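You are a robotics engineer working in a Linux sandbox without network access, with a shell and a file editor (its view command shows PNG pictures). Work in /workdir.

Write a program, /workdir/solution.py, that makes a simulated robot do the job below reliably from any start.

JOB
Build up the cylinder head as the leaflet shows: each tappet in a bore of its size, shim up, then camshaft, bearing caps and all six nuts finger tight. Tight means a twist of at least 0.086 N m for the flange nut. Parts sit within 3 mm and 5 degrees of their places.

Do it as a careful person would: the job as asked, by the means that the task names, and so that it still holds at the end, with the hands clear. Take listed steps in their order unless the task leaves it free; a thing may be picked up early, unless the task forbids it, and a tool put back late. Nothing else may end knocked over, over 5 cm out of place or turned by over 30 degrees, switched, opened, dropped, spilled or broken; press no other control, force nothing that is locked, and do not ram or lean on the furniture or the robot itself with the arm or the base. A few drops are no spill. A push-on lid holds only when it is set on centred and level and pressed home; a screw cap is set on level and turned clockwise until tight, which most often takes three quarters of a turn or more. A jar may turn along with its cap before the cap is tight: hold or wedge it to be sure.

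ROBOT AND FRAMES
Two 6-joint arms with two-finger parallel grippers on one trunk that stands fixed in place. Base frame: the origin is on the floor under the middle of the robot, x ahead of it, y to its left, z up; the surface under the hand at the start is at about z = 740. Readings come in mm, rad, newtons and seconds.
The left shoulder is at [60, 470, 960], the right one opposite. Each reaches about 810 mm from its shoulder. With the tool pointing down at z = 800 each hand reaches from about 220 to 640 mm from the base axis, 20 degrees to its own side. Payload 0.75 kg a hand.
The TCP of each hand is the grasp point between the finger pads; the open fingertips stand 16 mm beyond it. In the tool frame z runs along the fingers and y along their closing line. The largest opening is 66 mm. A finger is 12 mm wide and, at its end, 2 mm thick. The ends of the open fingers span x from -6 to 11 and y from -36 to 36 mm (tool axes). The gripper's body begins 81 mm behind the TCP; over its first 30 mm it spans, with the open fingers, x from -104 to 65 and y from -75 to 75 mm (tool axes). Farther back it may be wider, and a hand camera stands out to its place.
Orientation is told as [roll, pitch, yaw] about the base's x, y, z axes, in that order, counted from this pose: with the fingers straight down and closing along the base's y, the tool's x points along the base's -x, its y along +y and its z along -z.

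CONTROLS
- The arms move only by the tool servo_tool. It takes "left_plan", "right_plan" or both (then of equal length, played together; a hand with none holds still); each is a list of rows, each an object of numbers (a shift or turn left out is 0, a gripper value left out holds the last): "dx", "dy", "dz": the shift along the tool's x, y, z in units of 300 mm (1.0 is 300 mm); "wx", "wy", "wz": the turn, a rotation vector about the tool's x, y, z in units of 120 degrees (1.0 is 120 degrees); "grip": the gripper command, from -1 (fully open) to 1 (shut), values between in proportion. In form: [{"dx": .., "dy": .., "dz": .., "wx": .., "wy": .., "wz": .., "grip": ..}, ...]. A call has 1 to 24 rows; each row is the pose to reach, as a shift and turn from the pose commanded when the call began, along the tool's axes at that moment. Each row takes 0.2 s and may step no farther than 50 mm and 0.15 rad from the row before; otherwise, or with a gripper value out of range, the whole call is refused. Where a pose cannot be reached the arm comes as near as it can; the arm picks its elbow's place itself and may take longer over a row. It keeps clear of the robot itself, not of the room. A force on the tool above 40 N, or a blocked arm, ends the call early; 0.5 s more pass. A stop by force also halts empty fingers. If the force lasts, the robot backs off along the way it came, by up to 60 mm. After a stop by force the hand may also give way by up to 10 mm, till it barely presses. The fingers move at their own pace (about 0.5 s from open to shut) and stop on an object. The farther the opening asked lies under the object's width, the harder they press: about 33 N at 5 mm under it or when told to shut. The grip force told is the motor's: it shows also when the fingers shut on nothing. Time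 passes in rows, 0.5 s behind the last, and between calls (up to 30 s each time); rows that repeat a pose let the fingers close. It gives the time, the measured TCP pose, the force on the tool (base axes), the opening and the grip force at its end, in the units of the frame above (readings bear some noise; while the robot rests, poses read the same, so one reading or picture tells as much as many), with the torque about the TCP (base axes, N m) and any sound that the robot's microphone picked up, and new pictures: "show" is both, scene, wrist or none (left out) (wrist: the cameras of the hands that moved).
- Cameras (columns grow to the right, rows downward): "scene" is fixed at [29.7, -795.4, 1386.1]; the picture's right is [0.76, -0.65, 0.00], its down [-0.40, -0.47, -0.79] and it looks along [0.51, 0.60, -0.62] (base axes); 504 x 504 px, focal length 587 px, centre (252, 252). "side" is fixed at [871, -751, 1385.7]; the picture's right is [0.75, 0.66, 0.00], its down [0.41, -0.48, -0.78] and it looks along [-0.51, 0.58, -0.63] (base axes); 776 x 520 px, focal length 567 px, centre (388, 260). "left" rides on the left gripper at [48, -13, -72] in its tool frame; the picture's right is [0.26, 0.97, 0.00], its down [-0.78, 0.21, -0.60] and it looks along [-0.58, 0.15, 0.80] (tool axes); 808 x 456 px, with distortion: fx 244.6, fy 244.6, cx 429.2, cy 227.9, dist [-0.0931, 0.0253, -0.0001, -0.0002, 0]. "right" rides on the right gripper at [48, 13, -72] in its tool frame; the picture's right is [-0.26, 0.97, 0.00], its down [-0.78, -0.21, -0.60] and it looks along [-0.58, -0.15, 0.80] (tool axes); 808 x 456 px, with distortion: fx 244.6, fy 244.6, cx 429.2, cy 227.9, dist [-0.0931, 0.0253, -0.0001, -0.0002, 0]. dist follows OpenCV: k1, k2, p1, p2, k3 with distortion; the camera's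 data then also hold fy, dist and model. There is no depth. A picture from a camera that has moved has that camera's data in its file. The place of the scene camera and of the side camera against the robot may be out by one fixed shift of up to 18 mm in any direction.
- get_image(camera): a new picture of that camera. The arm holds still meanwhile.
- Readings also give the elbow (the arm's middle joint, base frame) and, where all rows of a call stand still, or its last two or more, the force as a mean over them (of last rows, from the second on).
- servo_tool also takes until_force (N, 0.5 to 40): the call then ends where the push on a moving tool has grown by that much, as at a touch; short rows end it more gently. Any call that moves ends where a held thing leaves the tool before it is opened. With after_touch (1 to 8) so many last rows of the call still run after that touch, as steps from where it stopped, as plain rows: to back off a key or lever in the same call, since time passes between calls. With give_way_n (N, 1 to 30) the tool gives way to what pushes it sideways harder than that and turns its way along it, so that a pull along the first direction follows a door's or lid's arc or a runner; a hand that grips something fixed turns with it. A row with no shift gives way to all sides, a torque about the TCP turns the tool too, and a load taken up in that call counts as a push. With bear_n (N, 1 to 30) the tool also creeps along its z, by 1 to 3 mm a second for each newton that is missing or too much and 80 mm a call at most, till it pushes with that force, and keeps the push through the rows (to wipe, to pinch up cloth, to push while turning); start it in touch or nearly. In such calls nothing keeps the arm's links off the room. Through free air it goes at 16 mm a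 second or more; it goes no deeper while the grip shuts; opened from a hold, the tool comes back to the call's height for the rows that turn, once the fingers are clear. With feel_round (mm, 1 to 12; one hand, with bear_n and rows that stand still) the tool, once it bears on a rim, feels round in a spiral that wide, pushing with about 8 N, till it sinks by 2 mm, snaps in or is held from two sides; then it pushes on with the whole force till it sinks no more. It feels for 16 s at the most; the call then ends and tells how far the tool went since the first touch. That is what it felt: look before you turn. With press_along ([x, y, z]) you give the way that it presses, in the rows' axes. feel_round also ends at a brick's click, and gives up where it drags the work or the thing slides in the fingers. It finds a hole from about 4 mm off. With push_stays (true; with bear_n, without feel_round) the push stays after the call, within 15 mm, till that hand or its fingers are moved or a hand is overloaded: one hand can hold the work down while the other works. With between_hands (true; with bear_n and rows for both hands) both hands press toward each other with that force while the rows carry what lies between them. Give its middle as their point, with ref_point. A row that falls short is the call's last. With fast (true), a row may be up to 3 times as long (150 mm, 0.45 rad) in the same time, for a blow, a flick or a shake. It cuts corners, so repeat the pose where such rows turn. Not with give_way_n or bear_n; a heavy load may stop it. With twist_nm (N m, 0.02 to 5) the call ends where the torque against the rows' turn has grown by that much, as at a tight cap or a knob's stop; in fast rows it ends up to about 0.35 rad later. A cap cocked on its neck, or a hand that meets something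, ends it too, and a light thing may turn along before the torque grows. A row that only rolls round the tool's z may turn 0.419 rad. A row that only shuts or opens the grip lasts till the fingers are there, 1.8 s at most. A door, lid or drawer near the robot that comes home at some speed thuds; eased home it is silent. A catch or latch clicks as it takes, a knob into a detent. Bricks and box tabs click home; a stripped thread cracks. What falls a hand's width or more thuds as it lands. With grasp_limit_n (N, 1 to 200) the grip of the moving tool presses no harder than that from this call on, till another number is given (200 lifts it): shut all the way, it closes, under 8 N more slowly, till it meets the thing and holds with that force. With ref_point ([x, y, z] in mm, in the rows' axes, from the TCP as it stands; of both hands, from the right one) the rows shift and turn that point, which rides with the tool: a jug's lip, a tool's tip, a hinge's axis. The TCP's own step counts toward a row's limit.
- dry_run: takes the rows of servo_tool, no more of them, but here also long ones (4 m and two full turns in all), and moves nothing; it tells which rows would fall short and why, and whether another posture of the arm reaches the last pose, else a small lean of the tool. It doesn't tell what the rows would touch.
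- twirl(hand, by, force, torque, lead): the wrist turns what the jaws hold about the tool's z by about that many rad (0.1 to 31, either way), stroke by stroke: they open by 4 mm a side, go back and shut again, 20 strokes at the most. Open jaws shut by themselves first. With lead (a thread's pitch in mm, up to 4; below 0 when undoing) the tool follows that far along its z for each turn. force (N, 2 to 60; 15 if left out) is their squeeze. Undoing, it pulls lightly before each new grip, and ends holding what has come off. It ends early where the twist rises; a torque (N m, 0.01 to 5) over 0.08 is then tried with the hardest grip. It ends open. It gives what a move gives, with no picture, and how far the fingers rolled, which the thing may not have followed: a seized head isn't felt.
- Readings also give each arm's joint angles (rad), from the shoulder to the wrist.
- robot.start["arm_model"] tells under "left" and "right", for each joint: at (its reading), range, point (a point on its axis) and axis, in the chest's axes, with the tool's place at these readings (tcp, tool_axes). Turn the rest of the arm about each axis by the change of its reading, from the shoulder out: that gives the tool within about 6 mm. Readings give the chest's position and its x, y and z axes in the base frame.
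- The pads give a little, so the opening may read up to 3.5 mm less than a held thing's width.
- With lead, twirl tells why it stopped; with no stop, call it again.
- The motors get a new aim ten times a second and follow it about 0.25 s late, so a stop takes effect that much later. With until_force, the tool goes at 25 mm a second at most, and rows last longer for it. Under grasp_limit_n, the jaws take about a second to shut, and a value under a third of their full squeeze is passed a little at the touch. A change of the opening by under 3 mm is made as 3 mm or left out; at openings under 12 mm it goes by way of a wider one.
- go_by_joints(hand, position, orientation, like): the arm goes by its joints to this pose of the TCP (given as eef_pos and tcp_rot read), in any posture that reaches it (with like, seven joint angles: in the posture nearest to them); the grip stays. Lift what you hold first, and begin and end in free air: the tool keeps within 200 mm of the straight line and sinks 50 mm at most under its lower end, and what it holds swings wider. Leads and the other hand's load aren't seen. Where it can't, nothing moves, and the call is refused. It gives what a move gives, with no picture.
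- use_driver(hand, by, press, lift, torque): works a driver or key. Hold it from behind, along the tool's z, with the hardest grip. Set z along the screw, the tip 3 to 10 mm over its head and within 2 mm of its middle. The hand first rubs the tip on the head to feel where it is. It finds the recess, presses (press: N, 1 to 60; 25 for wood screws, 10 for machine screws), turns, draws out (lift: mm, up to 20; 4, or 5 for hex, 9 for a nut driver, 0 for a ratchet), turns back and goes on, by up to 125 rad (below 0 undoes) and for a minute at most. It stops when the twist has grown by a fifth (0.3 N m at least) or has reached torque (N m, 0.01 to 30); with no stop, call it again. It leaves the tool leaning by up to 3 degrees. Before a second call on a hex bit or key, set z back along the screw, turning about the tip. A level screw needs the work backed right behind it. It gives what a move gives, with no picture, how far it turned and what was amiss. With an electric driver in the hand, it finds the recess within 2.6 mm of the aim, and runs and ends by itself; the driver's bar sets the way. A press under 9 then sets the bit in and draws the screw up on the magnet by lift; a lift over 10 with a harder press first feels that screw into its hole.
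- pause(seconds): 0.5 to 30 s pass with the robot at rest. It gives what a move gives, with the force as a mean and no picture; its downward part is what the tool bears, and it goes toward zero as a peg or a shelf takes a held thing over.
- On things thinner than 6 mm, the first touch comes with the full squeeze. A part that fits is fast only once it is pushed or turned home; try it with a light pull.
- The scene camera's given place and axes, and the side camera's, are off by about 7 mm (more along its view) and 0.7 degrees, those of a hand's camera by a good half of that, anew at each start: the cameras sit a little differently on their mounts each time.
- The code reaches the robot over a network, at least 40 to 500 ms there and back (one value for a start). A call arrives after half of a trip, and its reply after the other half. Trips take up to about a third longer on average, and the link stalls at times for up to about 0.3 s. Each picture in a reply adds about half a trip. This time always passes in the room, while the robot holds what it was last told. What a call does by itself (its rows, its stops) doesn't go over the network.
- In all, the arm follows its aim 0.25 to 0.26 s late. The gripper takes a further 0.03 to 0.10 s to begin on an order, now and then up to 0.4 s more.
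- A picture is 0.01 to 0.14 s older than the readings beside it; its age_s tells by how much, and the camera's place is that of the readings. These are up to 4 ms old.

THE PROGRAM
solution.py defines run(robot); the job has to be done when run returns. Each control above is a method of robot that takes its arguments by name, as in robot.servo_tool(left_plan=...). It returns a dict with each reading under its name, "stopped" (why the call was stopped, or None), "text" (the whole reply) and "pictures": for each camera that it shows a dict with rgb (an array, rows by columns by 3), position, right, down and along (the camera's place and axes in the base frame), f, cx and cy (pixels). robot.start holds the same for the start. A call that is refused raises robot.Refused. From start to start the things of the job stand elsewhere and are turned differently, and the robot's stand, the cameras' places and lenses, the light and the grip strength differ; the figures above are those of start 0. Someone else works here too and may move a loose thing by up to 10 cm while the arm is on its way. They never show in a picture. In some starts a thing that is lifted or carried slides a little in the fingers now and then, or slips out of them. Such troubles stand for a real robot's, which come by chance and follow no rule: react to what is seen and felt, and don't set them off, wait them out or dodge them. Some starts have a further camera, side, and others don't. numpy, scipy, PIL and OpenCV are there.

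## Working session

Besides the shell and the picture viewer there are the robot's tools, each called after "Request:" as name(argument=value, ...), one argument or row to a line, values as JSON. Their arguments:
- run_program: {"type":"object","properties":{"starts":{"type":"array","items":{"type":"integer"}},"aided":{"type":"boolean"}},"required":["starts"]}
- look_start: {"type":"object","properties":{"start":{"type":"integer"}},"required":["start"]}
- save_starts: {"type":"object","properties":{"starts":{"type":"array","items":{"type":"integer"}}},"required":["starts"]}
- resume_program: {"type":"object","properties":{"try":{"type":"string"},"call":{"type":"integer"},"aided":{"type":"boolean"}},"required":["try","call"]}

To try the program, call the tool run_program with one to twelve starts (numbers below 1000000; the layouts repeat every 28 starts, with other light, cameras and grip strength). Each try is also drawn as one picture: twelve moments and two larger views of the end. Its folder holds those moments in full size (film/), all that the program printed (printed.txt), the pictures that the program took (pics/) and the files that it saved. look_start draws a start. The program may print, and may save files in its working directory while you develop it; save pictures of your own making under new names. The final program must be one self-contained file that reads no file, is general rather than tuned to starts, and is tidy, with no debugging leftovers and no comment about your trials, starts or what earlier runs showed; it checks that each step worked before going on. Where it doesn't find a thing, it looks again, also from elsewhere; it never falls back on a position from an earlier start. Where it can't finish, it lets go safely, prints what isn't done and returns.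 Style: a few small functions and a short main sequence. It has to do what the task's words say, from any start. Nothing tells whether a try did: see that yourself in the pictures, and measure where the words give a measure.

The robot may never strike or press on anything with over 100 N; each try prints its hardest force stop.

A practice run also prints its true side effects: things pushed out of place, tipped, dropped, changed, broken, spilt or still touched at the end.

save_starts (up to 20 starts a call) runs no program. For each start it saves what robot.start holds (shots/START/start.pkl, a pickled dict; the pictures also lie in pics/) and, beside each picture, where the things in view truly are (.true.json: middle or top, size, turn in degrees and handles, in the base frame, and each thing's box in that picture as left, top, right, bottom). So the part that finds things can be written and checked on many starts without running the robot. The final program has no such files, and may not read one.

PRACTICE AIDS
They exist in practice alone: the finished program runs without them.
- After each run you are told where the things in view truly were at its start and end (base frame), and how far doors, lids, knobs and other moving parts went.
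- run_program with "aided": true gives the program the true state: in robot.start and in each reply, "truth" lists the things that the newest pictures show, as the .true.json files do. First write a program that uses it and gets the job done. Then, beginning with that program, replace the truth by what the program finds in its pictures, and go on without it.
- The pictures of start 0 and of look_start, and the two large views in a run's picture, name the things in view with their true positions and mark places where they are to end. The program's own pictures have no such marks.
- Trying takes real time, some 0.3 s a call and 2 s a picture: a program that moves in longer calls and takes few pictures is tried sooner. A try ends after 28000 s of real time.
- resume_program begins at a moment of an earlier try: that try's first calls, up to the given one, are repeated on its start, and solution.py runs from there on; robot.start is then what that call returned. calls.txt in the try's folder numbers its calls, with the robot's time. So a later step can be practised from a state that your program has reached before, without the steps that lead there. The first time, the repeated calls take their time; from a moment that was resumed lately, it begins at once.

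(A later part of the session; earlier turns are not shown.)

Request:
run_program(
  starts=[140,141,143,145,146,151,157,158,161,164,165,167],
)

```text
start 140: the program ran to its end; ended at 2461 s after 1227 calls; force stops 0; side effects: none; picture: runs/041_start140/film.png
truly, at the start (base frame, mm): large tappet middle [434.0, 218.0, 757.0], turned -73.0 degrees; small tappet middle [455.0, 152.0, 757.0], turned -73.0 degrees; large tappet middle [396.0, 133.0, 757.0], turned -73.0 degrees; small tappet middle [493.0, 237.0, 757.0], turned -73.0 degrees; large tappet middle [375.0, 200.0, 757.0], turned -73.0 degrees; small tappet middle [514.0, 170.0, 757.0], turned -73.0 degrees; camshaft middle [334.0, -122.0, 780.0], turned -93.0 degrees; bearing cap middle [611.0, -399.0, 754.0], turned -104.0 degrees; bearing cap middle [597.0, -455.0, 754.0], turned -104.0 degrees; bearing cap middle [583.0, -511.0, 754.0], turned -104.0 degrees; flange nut middle [534.0, -379.0, 750.0], turned -104.0 degrees; flange nut middle [490.0, -368.0, 750.0], turned -104.0 degrees; flange nut middle [520.0, -436.0, 750.0], turned -104.0 degrees; flange nut middle [475.0, -424.0, 750.0], turned -104.0 degrees; flange nut middle [506.0, -492.0, 750.0], turned -104.0 degrees; flange nut middle [461.0, -481.0, 750.0], turned -104.0 degrees
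truly, at the end (base frame, mm): large tappet middle [500.0, -42.0, 811.0], turned 171.0 degrees; small tappet middle [500.0, -278.0, 811.0], turned -27.0 degrees; large tappet middle [500.0, -226.0, 811.0], turned 148.0 degrees; small tappet middle [500.0, -94.0, 811.0], turned -40.0 degrees; large tappet middle [500.0, -134.0, 811.0], turned 16.0 degrees; small tappet middle [500.0, -186.0, 811.0], turned -47.0 degrees; camshaft middle [500.0, -142.0, 842.0], turned -90.0 degrees; bearing cap middle [500.0, -253.0, 852.0], turned -90.0 degrees; bearing cap middle [500.0, -161.0, 852.0], turned -90.0 degrees; bearing cap middle [500.0, -68.0, 852.0], turned -91.0 degrees; flange nut middle [523.0, -160.0, 868.0], turned -121.0 degrees; flange nut middle [523.0, -252.0, 868.0], turned -31.0 degrees; flange nut middle [477.0, -252.0, 868.0], turned -100.0 degrees; flange nut middle [523.0, -68.0, 868.0], turned -171.0 degrees; flange nut middle [477.0, -68.0, 868.0], turned 179.0 degrees; flange nut middle [477.0, -160.0, 868.0], turned 49.0 degrees

start 141: the program ran to its end; ended at 2386 s after 1144 calls; force stops 0; side effects: none; picture: runs/041_start141/film.png
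truly, at the start (base frame, mm): large tappet middle [408.0, 280.0, 757.0], turned -100.0 degrees; small tappet middle [396.0, 211.0, 757.0], turned -100.0 degrees; large tappet middle [335.0, 222.0, 757.0], turned -100.0 degrees; small tappet middle [469.0, 269.0, 757.0], turned -100.0 degrees; large tappet middle [347.0, 291.0, 757.0], turned -100.0 degrees; small tappet middle [457.0, 200.0, 757.0], turned -100.0 degrees; camshaft middle [543.0, -148.0, 763.0], turned -94.0 degrees; bearing cap middle [450.0, -435.0, 754.0], turned -118.0 degrees; bearing cap middle [422.0, -486.0, 754.0], turned -118.0 degrees; bearing cap middle [395.0, -537.0, 754.0], turned -118.0 degrees; flange nut middle [380.0, -397.0, 750.0], turned -118.0 degrees; flange nut middle [340.0, -375.0, 750.0], turned -118.0 degrees; flange nut middle [353.0, -448.0, 750.0], turned -118.0 degrees; flange nut middle [312.0, -426.0, 750.0], turned -118.0 degrees; flange nut middle [325.0, -499.0, 750.0], turned -118.0 degrees; flange nut middle [285.0, -478.0, 750.0], turned -118.0 degrees
truly, at the end (base frame, mm): large tappet middle [400.0, -84.0, 811.0], turned 119.0 degrees; small tappet middle [400.0, -136.0, 811.0], turned -15.0 degrees; large tappet middle [400.0, -176.0, 811.0], turned -117.0 degrees; small tappet middle [400.0, -44.0, 811.0], turned -57.0 degrees; large tappet middle [400.0, 8.0, 811.0], turned 16.0 degrees; small tappet middle [400.0, -228.0, 811.0], turned -110.0 degrees; camshaft middle [400.0, -91.0, 842.0], turned -90.0 degrees; bearing cap middle [400.0, -203.0, 852.0], turned -90.0 degrees; bearing cap middle [400.0, -110.0, 852.0], turned -91.0 degrees; bearing cap middle [400.0, -18.0, 852.0], turned 90.0 degrees; flange nut middle [423.0, -110.0, 868.0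], turned 149.0 degrees; flange nut middle [423.0, -202.0, 868.0], turned -32.0 degrees; flange nut middle [377.0, -202.0, 868.0], turned 19.0 degrees; flange nut middle [423.0, -18.0, 868.0], turned 118.0 degrees; flange nut middle [377.0, -18.0, 868.0], turned 89.0 degrees; flange nut middle [377.0, -110.0, 868.0], turned 79.0 degrees

start 143: the program ran to its end; ended at 2333 s after 1108 calls; force stops 0; side effects: none; picture: runs/041_start143/film.png
truly, at the start (base frame, mm): large tappet middle [411.0, 238.0, 757.0], turned -75.0 degrees; small tappet middle [429.0, 170.0, 757.0], turned -75.0 degrees; large tappet middle [369.0, 154.0, 757.0], turned -75.0 degrees; small tappet middle [470.0, 254.0, 757.0], turned -75.0 degrees; large tappet middle [351.0, 222.0, 757.0], turned -75.0 degrees; small tappet middle [489.0, 187.0, 757.0], turned -75.0 degrees; camshaft middle [361.0, -143.0, 780.0], turned -92.0 degrees; bearing cap middle [500.0, -387.0, 754.0], turned -59.0 degrees; bearing cap middle [530.0, -437.0, 754.0], turned -59.0 degrees; bearing cap middle [560.0, -487.0, 754.0], turned -59.0 degrees; flange nut middle [432.0, -428.0, 750.0], turned -59.0 degrees; flange nut middle [393.0, -452.0, 750.0], turned -59.0 degrees; flange nut middle [462.0, -478.0, 750.0], turned -59.0 degrees; flange nut middle [423.0, -501.0, 750.0], turned -59.0 degrees; flange nut middle [492.0, -527.0, 750.0], turned -59.0 degrees; flange nut middle [453.0, -551.0, 750.0], turned -59.0 degrees
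truly, at the end (base frame, mm): large tappet middle [500.0, -84.0, 811.0], turned -175.0 degrees; small tappet middle [500.0, -228.0, 811.0], turned -149.0 degrees; large tappet middle [500.0, -176.0, 811.0], turned 159.0 degrees; small tappet middle [500.0, -44.0, 811.0], turned -38.0 degrees; large tappet middle [500.0, 8.0, 811.0], turned 26.0 degrees; small tappet middle [500.0, -136.0, 811.0], turned -48.0 degrees; camshaft middle [500.0, -92.0, 842.0], turned -90.0 degrees; bearing cap middle [500.0, -202.0, 852.0], turned -90.0 degrees; bearing cap middle [500.0, -110.0, 852.0], turned -90.0 degrees; bearing cap middle [500.0, -18.0, 852.0], turned -90.0 degrees; flange nut middle [523.0, -202.0, 868.0], turned 162.0 degrees; flange nut middle [523.0, -110.0, 868.0], turned 88.0 degrees; flange nut middle [523.0, -18.0, 868.0], turned -110.0 degrees; flange nut middle [477.0, -202.0, 868.0], turned 81.0 degrees; flange nut middle [477.0, -110.0, 868.0], turned 19.0 degrees; flange nut middle [477.0, -18.0, 868.0], turned -111.0 degrees

start 145: the program ran to its end; ended at 2669 s after 1111 calls; force stops 0; side effects: none; picture: runs/041_start145/film.png
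truly, at the start (base frame, mm): large tappet middle [563.0, 269.0, 757.0], turned -115.0 degrees; small tappet middle [533.0, 206.0, 757.0], turned -115.0 degrees; large tappet middle [477.0, 232.0, 757.0], turned -115.0 degrees; small tappet middle [619.0, 243.0, 757.0], turned -115.0 degrees; large tappet middle [507.0, 296.0, 757.0], turned -115.0 degrees; small tappet middle [589.0, 179.0, 757.0], turned -115.0 degrees; camshaft middle [318.0, -101.0, 780.0], turned -84.0 degrees; bearing cap middle [540.0, -385.0, 754.0], turned -76.0 degrees; bearing cap middle [554.0, -442.0, 754.0], turned -76.0 degrees; bearing cap middle [568.0, -498.0, 754.0], turned -76.0 degrees; flange nut middle [463.0, -404.0, 750.0], turned -76.0 degrees; flange nut middle [419.0, -415.0, 750.0], turned -76.0 degrees; flange nut middle [477.0, -461.0, 750.0], turned -76.0 degrees; flange nut middle [433.0, -472.0, 750.0], turned -76.0 degrees; flange nut middle [491.0, -517.0, 750.0], turned -76.0 degrees; flange nut middle [447.0, -528.0, 750.0], turned -76.0 degrees
truly, at the end (base frame, mm): large tappet middle [500.0, -84.0, 811.0], turned -104.0 degrees; small tappet middle [500.0, -136.0, 811.0], turned -146.0 degrees; large tappet middle [500.0, -176.0, 811.0], turned 140.0 degrees; small tappet middle [500.0, -44.0, 811.0], turned -180.0 degrees; large tappet middle [500.0, 8.0, 811.0], turned -106.0 degrees; small tappet middle [500.0, -228.0, 811.0], turned -138.0 degrees; camshaft middle [500.0, -92.0, 842.0], turned -90.0 degrees; bearing cap middle [500.0, -202.0, 852.0], turned -90.0 degrees; bearing cap middle [500.0, -109.0, 852.0], turned -90.0 degrees; bearing cap middle [500.0, -19.0, 852.0], turned -90.0 degrees; flange nut middle [523.0, -202.0, 868.0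], turned 171.0 degrees; flange nut middle [523.0, -110.0, 868.0], turned 71.0 degrees; flange nut middle [523.0, -18.0, 868.0], turned 71.0 degrees; flange nut middle [477.0, -202.0, 868.0], turned 21.0 degrees; flange nut middle [477.0, -110.0, 868.0], turned 60.0 degrees; flange nut middle [477.0, -18.0, 868.0], turned 70.0 degrees

start 146: the program ran to its end; ended at 3232 s after 1471 calls; force stops 1, the hardest at 40 N; side effects: none; picture: runs/041_start146/film.png
truly, at the start (base frame, mm): large tappet middle [633.0, 299.0, 757.0], turned -83.0 degrees; small tappet middle [642.0, 229.0, 757.0], turned -83.0 degrees; large tappet middle [581.0, 221.0, 757.0], turned -83.0 degrees; small tappet middle [695.0, 307.0, 757.0], turned -83.0 degrees; large tappet middle [572.0, 291.0, 757.0], turned -83.0 degrees; small tappet middle [704.0, 237.0, 757.0], turned -83.0 degrees; camshaft middle [374.0, -35.0, 780.0], turned -99.0 degrees; bearing cap middle [599.0, -361.0, 754.0], turned -99.0 degrees; bearing cap middle [591.0, -418.0, 754.0], turned -99.0 degrees; bearing cap middle [582.0, -476.0, 754.0], turned -99.0 degrees; flange nut middle [521.0, -349.0, 750.0], turned -99.0 degrees; flange nut middle [476.0, -342.0, 750.0], turned -99.0 degrees; flange nut middle [513.0, -406.0, 750.0], turned -99.0 degrees; flange nut middle [467.0, -400.0, 750.0], turned -99.0 degrees; flange nut middle [504.0, -464.0, 750.0], turned -99.0 degrees; flange nut middle [459.0, -457.0, 750.0], turned -99.0 degrees
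truly, at the end (base frame, mm): large tappet middle [550.0, 58.0, 811.0], turned -157.0 degrees; small tappet middle [550.0, -178.0, 811.0], turned 112.0 degrees; large tappet middle [550.0, -126.0, 811.0], turned -94.0 degrees; small tappet middle [550.0, 6.0, 811.0], turned 53.0 degrees; large tappet middle [550.0, -34.0, 811.0], turned -70.0 degrees; small tappet middle [550.0, -86.0, 811.0], turned -58.0 degrees; camshaft middle [550.0, -42.0, 842.0], turned -90.0 degrees; bearing cap middle [550.0, -152.0, 852.0], turned -90.0 degrees; bearing cap middle [550.0, -60.0, 852.0], turned -92.0 degrees; bearing cap middle [550.0, 32.0, 852.0], turned -89.0 degrees; flange nut middle [573.0, -152.0, 868.0], turned -6.0 degrees; flange nut middle [573.0, -60.0, 868.0], turned -166.0 degrees; flange nut middle [573.0, 32.0, 868.0], turned -106.0 degrees; flange nut middle [527.0, -152.0, 868.0], turned 173.0 degrees; flange nut middle [527.0, -60.0, 868.0], turned 4.0 degrees; flange nut middle [527.0, 32.0, 868.0], turned 13.0 degrees

start 151: the program ran to its end; ended at 1665 s after 724 calls; force stops 0; side effects: none; picture: runs/041_start151/film.png
truly, at the start (base frame, mm): large tappet middle [531.0, 259.0, 757.0], turned -71.0 degrees; small tappet middle [554.0, 193.0, 757.0], turned -71.0 degrees; large tappet middle [496.0, 173.0, 757.0], turned -71.0 degrees; small tappet middle [590.0, 279.0, 757.0], turned -71.0 degrees; large tappet middle [473.0, 239.0, 757.0], turned -71.0 degrees; small tappet middle [613.0, 213.0, 757.0], turned -71.0 degrees; camshaft middle [458.0, -117.0, 780.0], turned -91.0 degrees; bearing cap middle [628.0, -371.0, 754.0], turned -98.0 degrees; bearing cap middle [620.0, -429.0, 754.0], turned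 -98.0 degrees; bearing cap middle [612.0, -486.0, 754.0], turned -98.0 degrees; flange nut middle [550.0, -361.0, 750.0], turned -98.0 degrees; flange nut middle [504.0, -355.0, 750.0], turned -98.0 degrees; flange nut middle [542.0, -418.0, 750.0], turned -98.0 degrees; flange nut middle [496.0, -412.0, 750.0], turned -98.0 degrees; flange nut middle [534.0, -476.0, 750.0], turned -98.0 degrees; flange nut middle [488.0, -469.0, 750.0], turned -98.0 degrees
truly, at the end (base frame, mm): large tappet middle [600.0, 8.0, 811.0], turned -160.0 degrees; small tappet middle [600.0, -228.0, 811.0], turned 19.0 degrees; large tappet middle [600.0, -176.0, 811.0], turned 176.0 degrees; small tappet middle [600.0, -136.0, 811.0], turned -87.0 degrees; large tappet middle [600.0, -84.0, 811.0], turned -9.0 degrees; small tappet middle [600.0, -44.0, 811.0], turned -129.0 degrees; camshaft middle [415.0, -91.0, 763.0], turned -86.0 degrees; bearing cap middle [628.0, -371.0, 754.0], turned -98.0 degrees; bearing cap middle [620.0, -429.0, 754.0], turned -98.0 degrees; bearing cap middle [612.0, -486.0, 754.0], turned -98.0 degrees; flange nut middle [550.0, -361.0, 750.0], turned -98.0 degrees; flange nut middle [504.0, -355.0, 750.0], turned -98.0 degrees; flange nut middle [542.0, -418.0, 750.0], turned -98.0 degrees; flange nut middle [496.0, -412.0, 750.0], turned -98.0 degrees; flange nut middle [534.0, -476.0, 750.0], turned -98.0 degrees; flange nut middle [488.0, -469.0, 750.0], turned -98.0 degrees
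Stopped: no way to bring the camshaft to its place. Not done: camshaft, bearing cap, bearing cap, bearing cap, flange nut, flange nut, flange nut, flange nut, flange nut, flange nut

start 157: the program ran to its end; ended at 2945 s after 1210 calls; force stops 1, the hardest at 40 N; side effects: none; picture: runs/041_start157/film.png
truly, at the start (base frame, mm): large tappet middle [489.0, 373.0, 757.0], turned -105.0 degrees; small tappet middle [470.0, 305.0, 757.0], turned -105.0 degrees; large tappet middle [410.0, 322.0, 757.0], turned -105.0 degrees; small tappet middle [548.0, 356.0, 757.0], turned -105.0 degrees; large tappet middle [429.0, 389.0, 757.0], turned -105.0 degrees; small tappet middle [530.0, 289.0, 757.0], turned -105.0 degrees; camshaft middle [338.0, 2.0, 780.0], turned -101.0 degrees; bearing cap middle [478.0, -288.0, 754.0], turned -93.0 degrees; bearing cap middle [475.0, -346.0, 754.0], turned -93.0 degrees; bearing cap middle [472.0, -404.0, 754.0], turned -93.0 degrees; flange nut middle [399.0, -284.0, 750.0], turned -93.0 degrees; flange nut middle [353.0, -281.0, 750.0], turned -93.0 degrees; flange nut middle [396.0, -342.0, 750.0], turned -93.0 degrees; flange nut middle [350.0, -339.0, 750.0], turned -93.0 degrees; flange nut middle [393.0, -400.0, 750.0], turned -93.0 degrees; flange nut middle [347.0, -397.0, 750.0], turned -93.0 degrees
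truly, at the end (base frame, mm): large tappet middle [500.0, 16.0, 811.0], turned -85.0 degrees; small tappet middle [500.0, -36.0, 811.0], turned -140.0 degrees; large tappet middle [500.0, -76.0, 811.0], turned 144.0 degrees; small tappet middle [500.0, 56.0, 811.0], turned -160.0 degrees; large tappet middle [500.0, 108.0, 811.0], turned -17.0 degrees; small tappet middle [500.0, -128.0, 811.0], turned -18.0 degrees; camshaft middle [500.0, 8.0, 842.0], turned -90.0 degrees; bearing cap middle [500.0, -102.0, 852.0], turned -90.0 degrees; bearing cap middle [500.0, -10.0, 852.0], turned 90.0 degrees; bearing cap middle [500.0, 82.0, 852.0], turned -90.0 degrees; flange nut middle [523.0, -102.0, 868.0], turned -165.0 degrees; flange nut middle [523.0, -10.0, 868.0], turned 5.0 degrees; flange nut middle [523.0, 82.0, 868.0], turned 116.0 degrees; flange nut middle [477.0, -102.0, 868.0], turned 25.0 degrees; flange nut middle [477.0, -10.0, 868.0], turned 103.0 degrees; flange nut middle [477.0, 82.0, 868.0], turned -145.0 degrees

start 158: the program ran to its end; ended at 2311 s after 1157 calls; force stops 0; side effects: none; picture: runs/041_start158/film.png
truly, at the start (base frame, mm): large tappet middle [597.0, 357.0, 757.0], turned -121.0 degrees; small tappet middle [561.0, 297.0, 757.0], turned -121.0 degrees; large tappet middle [508.0, 329.0, 757.0], turned -121.0 degrees; small tappet middle [650.0, 325.0, 757.0], turned -121.0 degrees; large tappet middle [544.0, 389.0, 757.0], turned -121.0 degrees; small tappet middle [614.0, 265.0, 757.0], turned -121.0 degrees; camshaft middle [351.0, -32.0, 780.0], turned -89.0 degrees; bearing cap middle [631.0, -287.0, 754.0], turned -96.0 degrees; bearing cap middle [626.0, -345.0, 754.0],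 turned -96.0 degrees; bearing cap middle [620.0, -402.0, 754.0], turned -96.0 degrees; flange nut middle [553.0, -279.0, 750.0], turned -96.0 degrees; flange nut middle [507.0, -275.0, 750.0], turned -96.0 degrees; flange nut middle [547.0, -337.0, 750.0], turned -96.0 degrees; flange nut middle [501.0, -333.0, 750.0], turned -96.0 degrees; flange nut middle [541.0, -395.0, 750.0], turned -96.0 degrees; flange nut middle [496.0, -390.0, 750.0], turned -96.0 degrees
truly, at the end (base frame, mm): large tappet middle [550.0, 16.0, 811.0], turned -124.0 degrees; small tappet middle [550.0, -36.0, 811.0], turned -143.0 degrees; large tappet middle [550.0, -76.0, 811.0], turned 134.0 degrees; small tappet middle [550.0, 56.0, 811.0], turned -151.0 degrees; large tappet middle [550.0, 108.0, 811.0], turned 119.0 degrees; small tappet middle [550.0, -128.0, 811.0], turned -95.0 degrees; camshaft middle [550.0, 9.0, 842.0], turned -90.0 degrees; bearing cap middle [550.0, -102.0, 852.0], turned -90.0 degrees; bearing cap middle [550.0, -10.0, 852.0], turned -91.0 degrees; bearing cap middle [550.0, 82.0, 852.0], turned 90.0 degrees; flange nut middle [573.0, -102.0, 868.0], turned -52.0 degrees; flange nut middle [573.0, -10.0, 868.0], turned -171.0 degrees; flange nut middle [573.0, 82.0, 868.0], turned -100.0 degrees; flange nut middle [527.0, -102.0, 868.0], turned -1.0 degrees; flange nut middle [527.0, 82.0, 868.0], turned -111.0 degrees; flange nut middle [527.0, -10.0, 868.0], turned -1.0 degrees

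start 161: the program ran to its end; ended at 2552 s after 1360 calls; force stops 0; side effects: none; picture: runs/041_start161/film.png
truly, at the start (base frame, mm): large tappet middle [633.0, 400.0, 757.0], turned -96.0 degrees; small tappet middle [625.0, 331.0, 757.0], turned -96.0 degrees; large tappet middle [564.0, 338.0, 757.0], turned -96.0 degrees; small tappet middle [695.0, 393.0, 757.0], turned -96.0 degrees; large tappet middle [572.0, 407.0, 757.0], turned -96.0 degrees; small tappet middle [687.0, 324.0, 757.0], turned -96.0 degrees; camshaft middle [464.0, 7.0, 780.0], turned -91.0 degrees; bearing cap middle [610.0, -254.0, 754.0], turned -101.0 degrees; bearing cap middle [599.0, -311.0, 754.0], turned -101.0 degrees; bearing cap middle [588.0, -368.0, 754.0], turned -101.0 degrees; flange nut middle [533.0, -239.0, 750.0], turned -101.0 degrees; flange nut middle [488.0, -230.0, 750.0], turned -101.0 degrees; flange nut middle [522.0, -296.0, 750.0], turned -101.0 degrees; flange nut middle [477.0, -287.0, 750.0], turned -101.0 degrees; flange nut middle [511.0, -353.0, 750.0], turned -101.0 degrees; flange nut middle [466.0, -344.0, 750.0], turned -101.0 degrees
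truly, at the end (base frame, mm): large tappet middle [600.0, 66.0, 811.0], turned -111.0 degrees; small tappet middle [600.0, -78.0, 811.0], turned -116.0 degrees; large tappet middle [600.0, -26.0, 811.0], turned 174.0 degrees; small tappet middle [600.0, 106.0, 811.0], turned -120.0 degrees; large tappet middle [600.0, 158.0, 811.0], turned 153.0 degrees; small tappet middle [600.0, 14.0, 811.0], turned -118.0 degrees; camshaft middle [600.0, 59.0, 842.0], turned -90.0 degrees; bearing cap middle [600.0, -53.0, 852.0], turned -90.0 degrees; bearing cap middle [600.0, 39.0, 852.0], turned 90.0 degrees; bearing cap middle [600.0, 131.0, 852.0], turned 90.0 degrees; flange nut middle [623.0, -52.0, 868.0], turned -46.0 degrees; flange nut middle [623.0, 40.0, 868.0], turned -67.0 degrees; flange nut middle [623.0, 132.0, 868.0], turned -65.0 degrees; flange nut middle [577.0, -52.0, 868.0], turned 159.0 degrees; flange nut middle [577.0, 40.0, 868.0], turned 3.0 degrees; flange nut middle [577.0, 132.0, 868.0], turned -127.0 degrees

start 164: the program ran to its end; ended at 2402 s after 1185 calls; force stops 0; side effects: none; picture: runs/041_start164/film.png
truly, at the start (base frame, mm): large tappet middle [446.0, 215.0, 757.0], turned -78.0 degrees; small tappet middle [461.0, 146.0, 757.0], turned -78.0 degrees; large tappet middle [400.0, 133.0, 757.0], turned -78.0 degrees; small tappet middle [507.0, 227.0, 757.0], turned -78.0 degrees; large tappet middle [386.0, 202.0, 757.0], turned -78.0 degrees; small tappet middle [521.0, 159.0, 757.0], turned -78.0 degrees; camshaft middle [284.0, -154.0, 780.0], turned -103.0 degrees; bearing cap middle [513.0, -390.0, 754.0], turned -95.0 degrees; bearing cap middle [508.0, -447.0, 754.0], turned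 -95.0 degrees; bearing cap middle [503.0, -505.0, 754.0], turned -95.0 degrees; flange nut middle [434.0, -383.0, 750.0], turned -95.0 degrees; flange nut middle [388.0, -379.0, 750.0], turned -95.0 degrees; flange nut middle [429.0, -440.0, 750.0], turned -95.0 degrees; flange nut middle [383.0, -436.0, 750.0], turned -95.0 degrees; flange nut middle [424.0, -498.0, 750.0], turned -95.0 degrees; flange nut middle [378.0, -494.0, 750.0], turned -95.0 degrees
truly, at the end (base frame, mm): large tappet middle [450.0, -42.0, 811.0], turned -45.0 degrees; small tappet middle [450.0, -278.0, 811.0], turned -150.0 degrees; large tappet middle [450.0, -226.0, 811.0], turned 162.0 degrees; small tappet middle [450.0, -94.0, 811.0], turned -67.0 degrees; large tappet middle [450.0, -134.0, 811.0], turned 27.0 degrees; small tappet middle [450.0, -186.0, 811.0], turned -68.0 degrees; camshaft middle [450.0, -142.0, 842.0], turned -90.0 degrees; bearing cap middle [450.0, -252.0, 852.0], turned -90.0 degrees; bearing cap middle [450.0, -160.0, 852.0], turned -90.0 degrees; bearing cap middle [450.0, -69.0, 852.0], turned -90.0 degrees; flange nut middle [473.0, -252.0, 868.0], turned -31.0 degrees; flange nut middle [473.0, -160.0, 868.0], turned 58.0 degrees; flange nut middle [473.0, -68.0, 868.0], turned -172.0 degrees; flange nut middle [427.0, -252.0, 868.0], turned 17.0 degrees; flange nut middle [427.0, -68.0, 868.0], turned 167.0 degrees; flange nut middle [427.0, -160.0, 868.0], turned 18.0 degrees

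start 165: the program ran to its end; ended at 2472 s after 1244 calls; force stops 0; side effects: none; picture: runs/041_start165/film.png
truly, at the start (base frame, mm): large tappet middle [635.0, 384.0, 757.0], turned -94.0 degrees; small tappet middle [630.0, 314.0, 757.0], turned -94.0 degrees; large tappet middle [568.0, 318.0, 757.0], turned -94.0 degrees; small tappet middle [696.0, 380.0, 757.0], turned -94.0 degrees; large tappet middle [573.0, 388.0, 757.0], turned -94.0 degrees; small tappet middle [692.0, 310.0, 757.0], turned -94.0 degrees; camshaft middle [428.0, 4.0, 780.0], turned -92.0 degrees; bearing cap middle [679.0, -292.0, 754.0], turned -105.0 degrees; bearing cap middle [663.0, -348.0, 754.0], turned -105.0 degrees; bearing cap middle [648.0, -404.0, 754.0], turned -105.0 degrees; flange nut middle [602.0, -271.0, 750.0], turned -105.0 degrees; flange nut middle [558.0, -259.0, 750.0], turned -105.0 degrees; flange nut middle [587.0, -327.0, 750.0], turned -105.0 degrees; flange nut middle [543.0, -315.0, 750.0], turned -105.0 degrees; flange nut middle [571.0, -383.0, 750.0], turned -105.0 degrees; flange nut middle [527.0, -371.0, 750.0], turned -105.0 degrees
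truly, at the end (base frame, mm): large tappet middle [600.0, 16.0, 811.0], turned 178.0 degrees; small tappet middle [600.0, -128.0, 811.0], turned -37.0 degrees; large tappet middle [600.0, -76.0, 811.0], turned -134.0 degrees; small tappet middle [600.0, 56.0, 811.0], turned -121.0 degrees; large tappet middle [600.0, 108.0, 811.0], turned -101.0 degrees; small tappet middle [600.0, -36.0, 811.0], turned -110.0 degrees; camshaft middle [600.0, 8.0, 842.0], turned -90.0 degrees; bearing cap middle [600.0, -101.0, 852.0], turned -90.0 degrees; bearing cap middle [600.0, -10.0, 852.0], turned -89.0 degrees; bearing cap middle [600.0, 81.0, 852.0], turned 90.0 degrees; flange nut middle [623.0, -10.0, 868.0], turned -101.0 degrees; flange nut middle [623.0, -102.0, 868.0], turned -61.0 degrees; flange nut middle [577.0, -102.0, 868.0], turned -122.0 degrees; flange nut middle [623.0, 82.0, 868.0], turned 1.0 degrees; flange nut middle [577.0, 82.0, 868.0], turned -111.0 degrees; flange nut middle [577.0, -10.0, 868.0], turned -2.0 degrees

start 167: the program ran to its end; ended at 2431 s after 1287 calls; force stops 1, the hardest at 40 N; side effects: none; picture: runs/041_start167/film.png
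truly, at the start (base frame, mm): large tappet middle [534.0, 360.0, 757.0], turned -96.0 degrees; small tappet middle [526.0, 291.0, 757.0], turned -96.0 degrees; large tappet middle [464.0, 298.0, 757.0], turned -96.0 degrees; small tappet middle [595.0, 354.0, 757.0], turned -96.0 degrees; large tappet middle [472.0, 367.0, 757.0], turned -96.0 degrees; small tappet middle [588.0, 284.0, 757.0], turned -96.0 degrees; camshaft middle [445.0, 21.0, 780.0], turned -86.0 degrees; bearing cap middle [642.0, -226.0, 754.0], turned -78.0 degrees; bearing cap middle [654.0, -282.0, 754.0], turned -78.0 degrees; bearing cap middle [665.0, -339.0, 754.0], turned -78.0 degrees; flange nut middle [565.0, -241.0, 750.0], turned -78.0 degrees; flange nut middle [520.0, -251.0, 750.0], turned -78.0 degrees; flange nut middle [576.0, -298.0, 750.0], turned -78.0 degrees; flange nut middle [531.0, -307.0, 750.0], turned -78.0 degrees; flange nut middle [588.0, -355.0, 750.0], turned -78.0 degrees; flange nut middle [543.0, -364.0, 750.0], turned -78.0 degrees
truly, at the end (base frame, mm): large tappet middle [600.0, 16.0, 811.0], turned -81.0 degrees; small tappet middle [600.0, -36.0, 811.0], turned -21.0 degrees; large tappet middle [600.0, -76.0, 811.0], turned -152.0 degrees; small tappet middle [600.0, 56.0, 811.0], turned -73.0 degrees; large tappet middle [600.0, 108.0, 811.0], turned -55.0 degrees; small tappet middle [600.0, -128.0, 811.0], turned -33.0 degrees; camshaft middle [600.0, 9.0, 842.0], turned -90.0 degrees; bearing cap middle [600.0, -101.0, 852.0], turned -90.0 degrees; bearing cap middle [600.0, -11.0, 852.0], turned -90.0 degrees; bearing cap middle [600.0, 81.0, 852.0], turned 90.0 degrees; flange nut middle [623.0, -102.0, 868.0], turned -62.0 degrees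; flange nut middle [623.0, -10.0, 868.0], turned -110.0 degrees; flange nut middle [623.0, 82.0, 868.0], turned -31.0 degrees; flange nut middle [577.0, -102.0, 868.0], turned -124.0 degrees; flange nut middle [577.0, -10.0, 868.0], turned -3.0 degrees; flange nut middle [577.0, 82.0, 868.0], turned -113.0 degrees
```

```bash
cd /workdir && diff solution.py tmp/final_041.py && echo same; ls runs/041_start151 runs/041_start151/film; cat runs/041_start151/printed.txt; wc -l runs/041_start151/calls.txt; tail -80 runs/041_start151/calls.txt | cut -c1-200
```

```text
same
runs/041_start151:
calls.txt
film
film.png
pics
printed.txt
solution.py

runs/041_start151/film:
00_0s.png
01_49s.png
02_105s.png
03_170s.png
04_264s.png
05_404s.png
06_560s.png
07_770s.png
08_950s.png
09_1189s.png
10_1401s.png
11_1665s.png
Stopped: no way to bring the camshaft to its place. Not done: camshaft, bearing cap, bearing cap, bearing cap, flange nut, flange nut, flange nut, flange nut, flange nut, flange nut
724 runs/041_start151/calls.txt
645 1044.4 s servo_tool
646 1045.7 s servo_tool
647 1046.9 s servo_tool
648 1048.0 s servo_tool
649 1049.2 s servo_tool
650 1049.5 s get_image
651 1051.6 s servo_tool
652 1053.6 s servo_tool
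653 1053.9 s get_image
654 1057.3 s servo_tool
655 1058.9 s servo_tool
656 1062.1 s servo_tool
657 1064.7 s servo_tool
658 1065.7 s go_by_joints
659 1065.9 s get_image
660 1068.2 s servo_tool
661 1070.4 s servo_tool
662 1070.7 s get_image
663 1072.5 s servo_tool
664 1073.6 s servo_tool
665 1074.8 s servo_tool
666 1075.0 s get_image
667 1077.4 s servo_tool
668 1078.3 s servo_tool
669 1080.3 s servo_tool
670 1080.8 s get_image
671 1083.7 s servo_tool
672 1084.6 s go_by_joints
673 1086.4 s servo_tool
674 1087.4 s go_by_joints
675 1089.6 s servo_tool
676 1091.0 s servo_tool
677 1091.3 s get_image
678 1116.8 s servo_tool
679 1117.1 s get_image
680 1144.0 s servo_tool
681 1144.2 s get_image
682 1165.0 s servo_tool
683 1165.3 s get_image
684 1188.7 s servo_tool
685 1189.0 s get_image
686 1214.9 s servo_tool
687 1215.2 s get_image
688 1240.0 s servo_tool
689 1240.2 s get_image
690 1262.0 s servo_tool
691 1262.3 s get_image
692 1285.7 s servo_tool
693 1286.0 s get_image
694 1307.8 s servo_tool
695 1308.0 s get_image
696 1330.3 s servo_tool
697 1330.6 s get_image
698 1351.6 s servo_tool
699 1351.9 s get_image
700 1377.1 s servo_tool
701 1377.3 s get_image
702 1400.8 s servo_tool
703 1401.1 s get_image
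704 1424.2 s servo_tool
705 1424.5 s get_image
706 1451.8 s servo_tool
707 1452.1 s get_image
708 1474.4 s servo_tool
709 1474.7 s get_image
710 1497.3 s servo_tool
711 1497.6 s get_image
712 1526.0 s servo_tool
713 1526.3 s get_image
714 1555.1 s servo_tool
715 1555.4 s get_image
716 1579.4 s servo_tool
717 1579.7 s get_image
718 1606.2 s servo_tool
719 1606.5 s get_image
720 1633.8 s servo_tool
721 1634.1 s get_image
722 1660.4 s servo_tool
723 1661.4 s servo_tool
724 1665.2 s servo_tool
```

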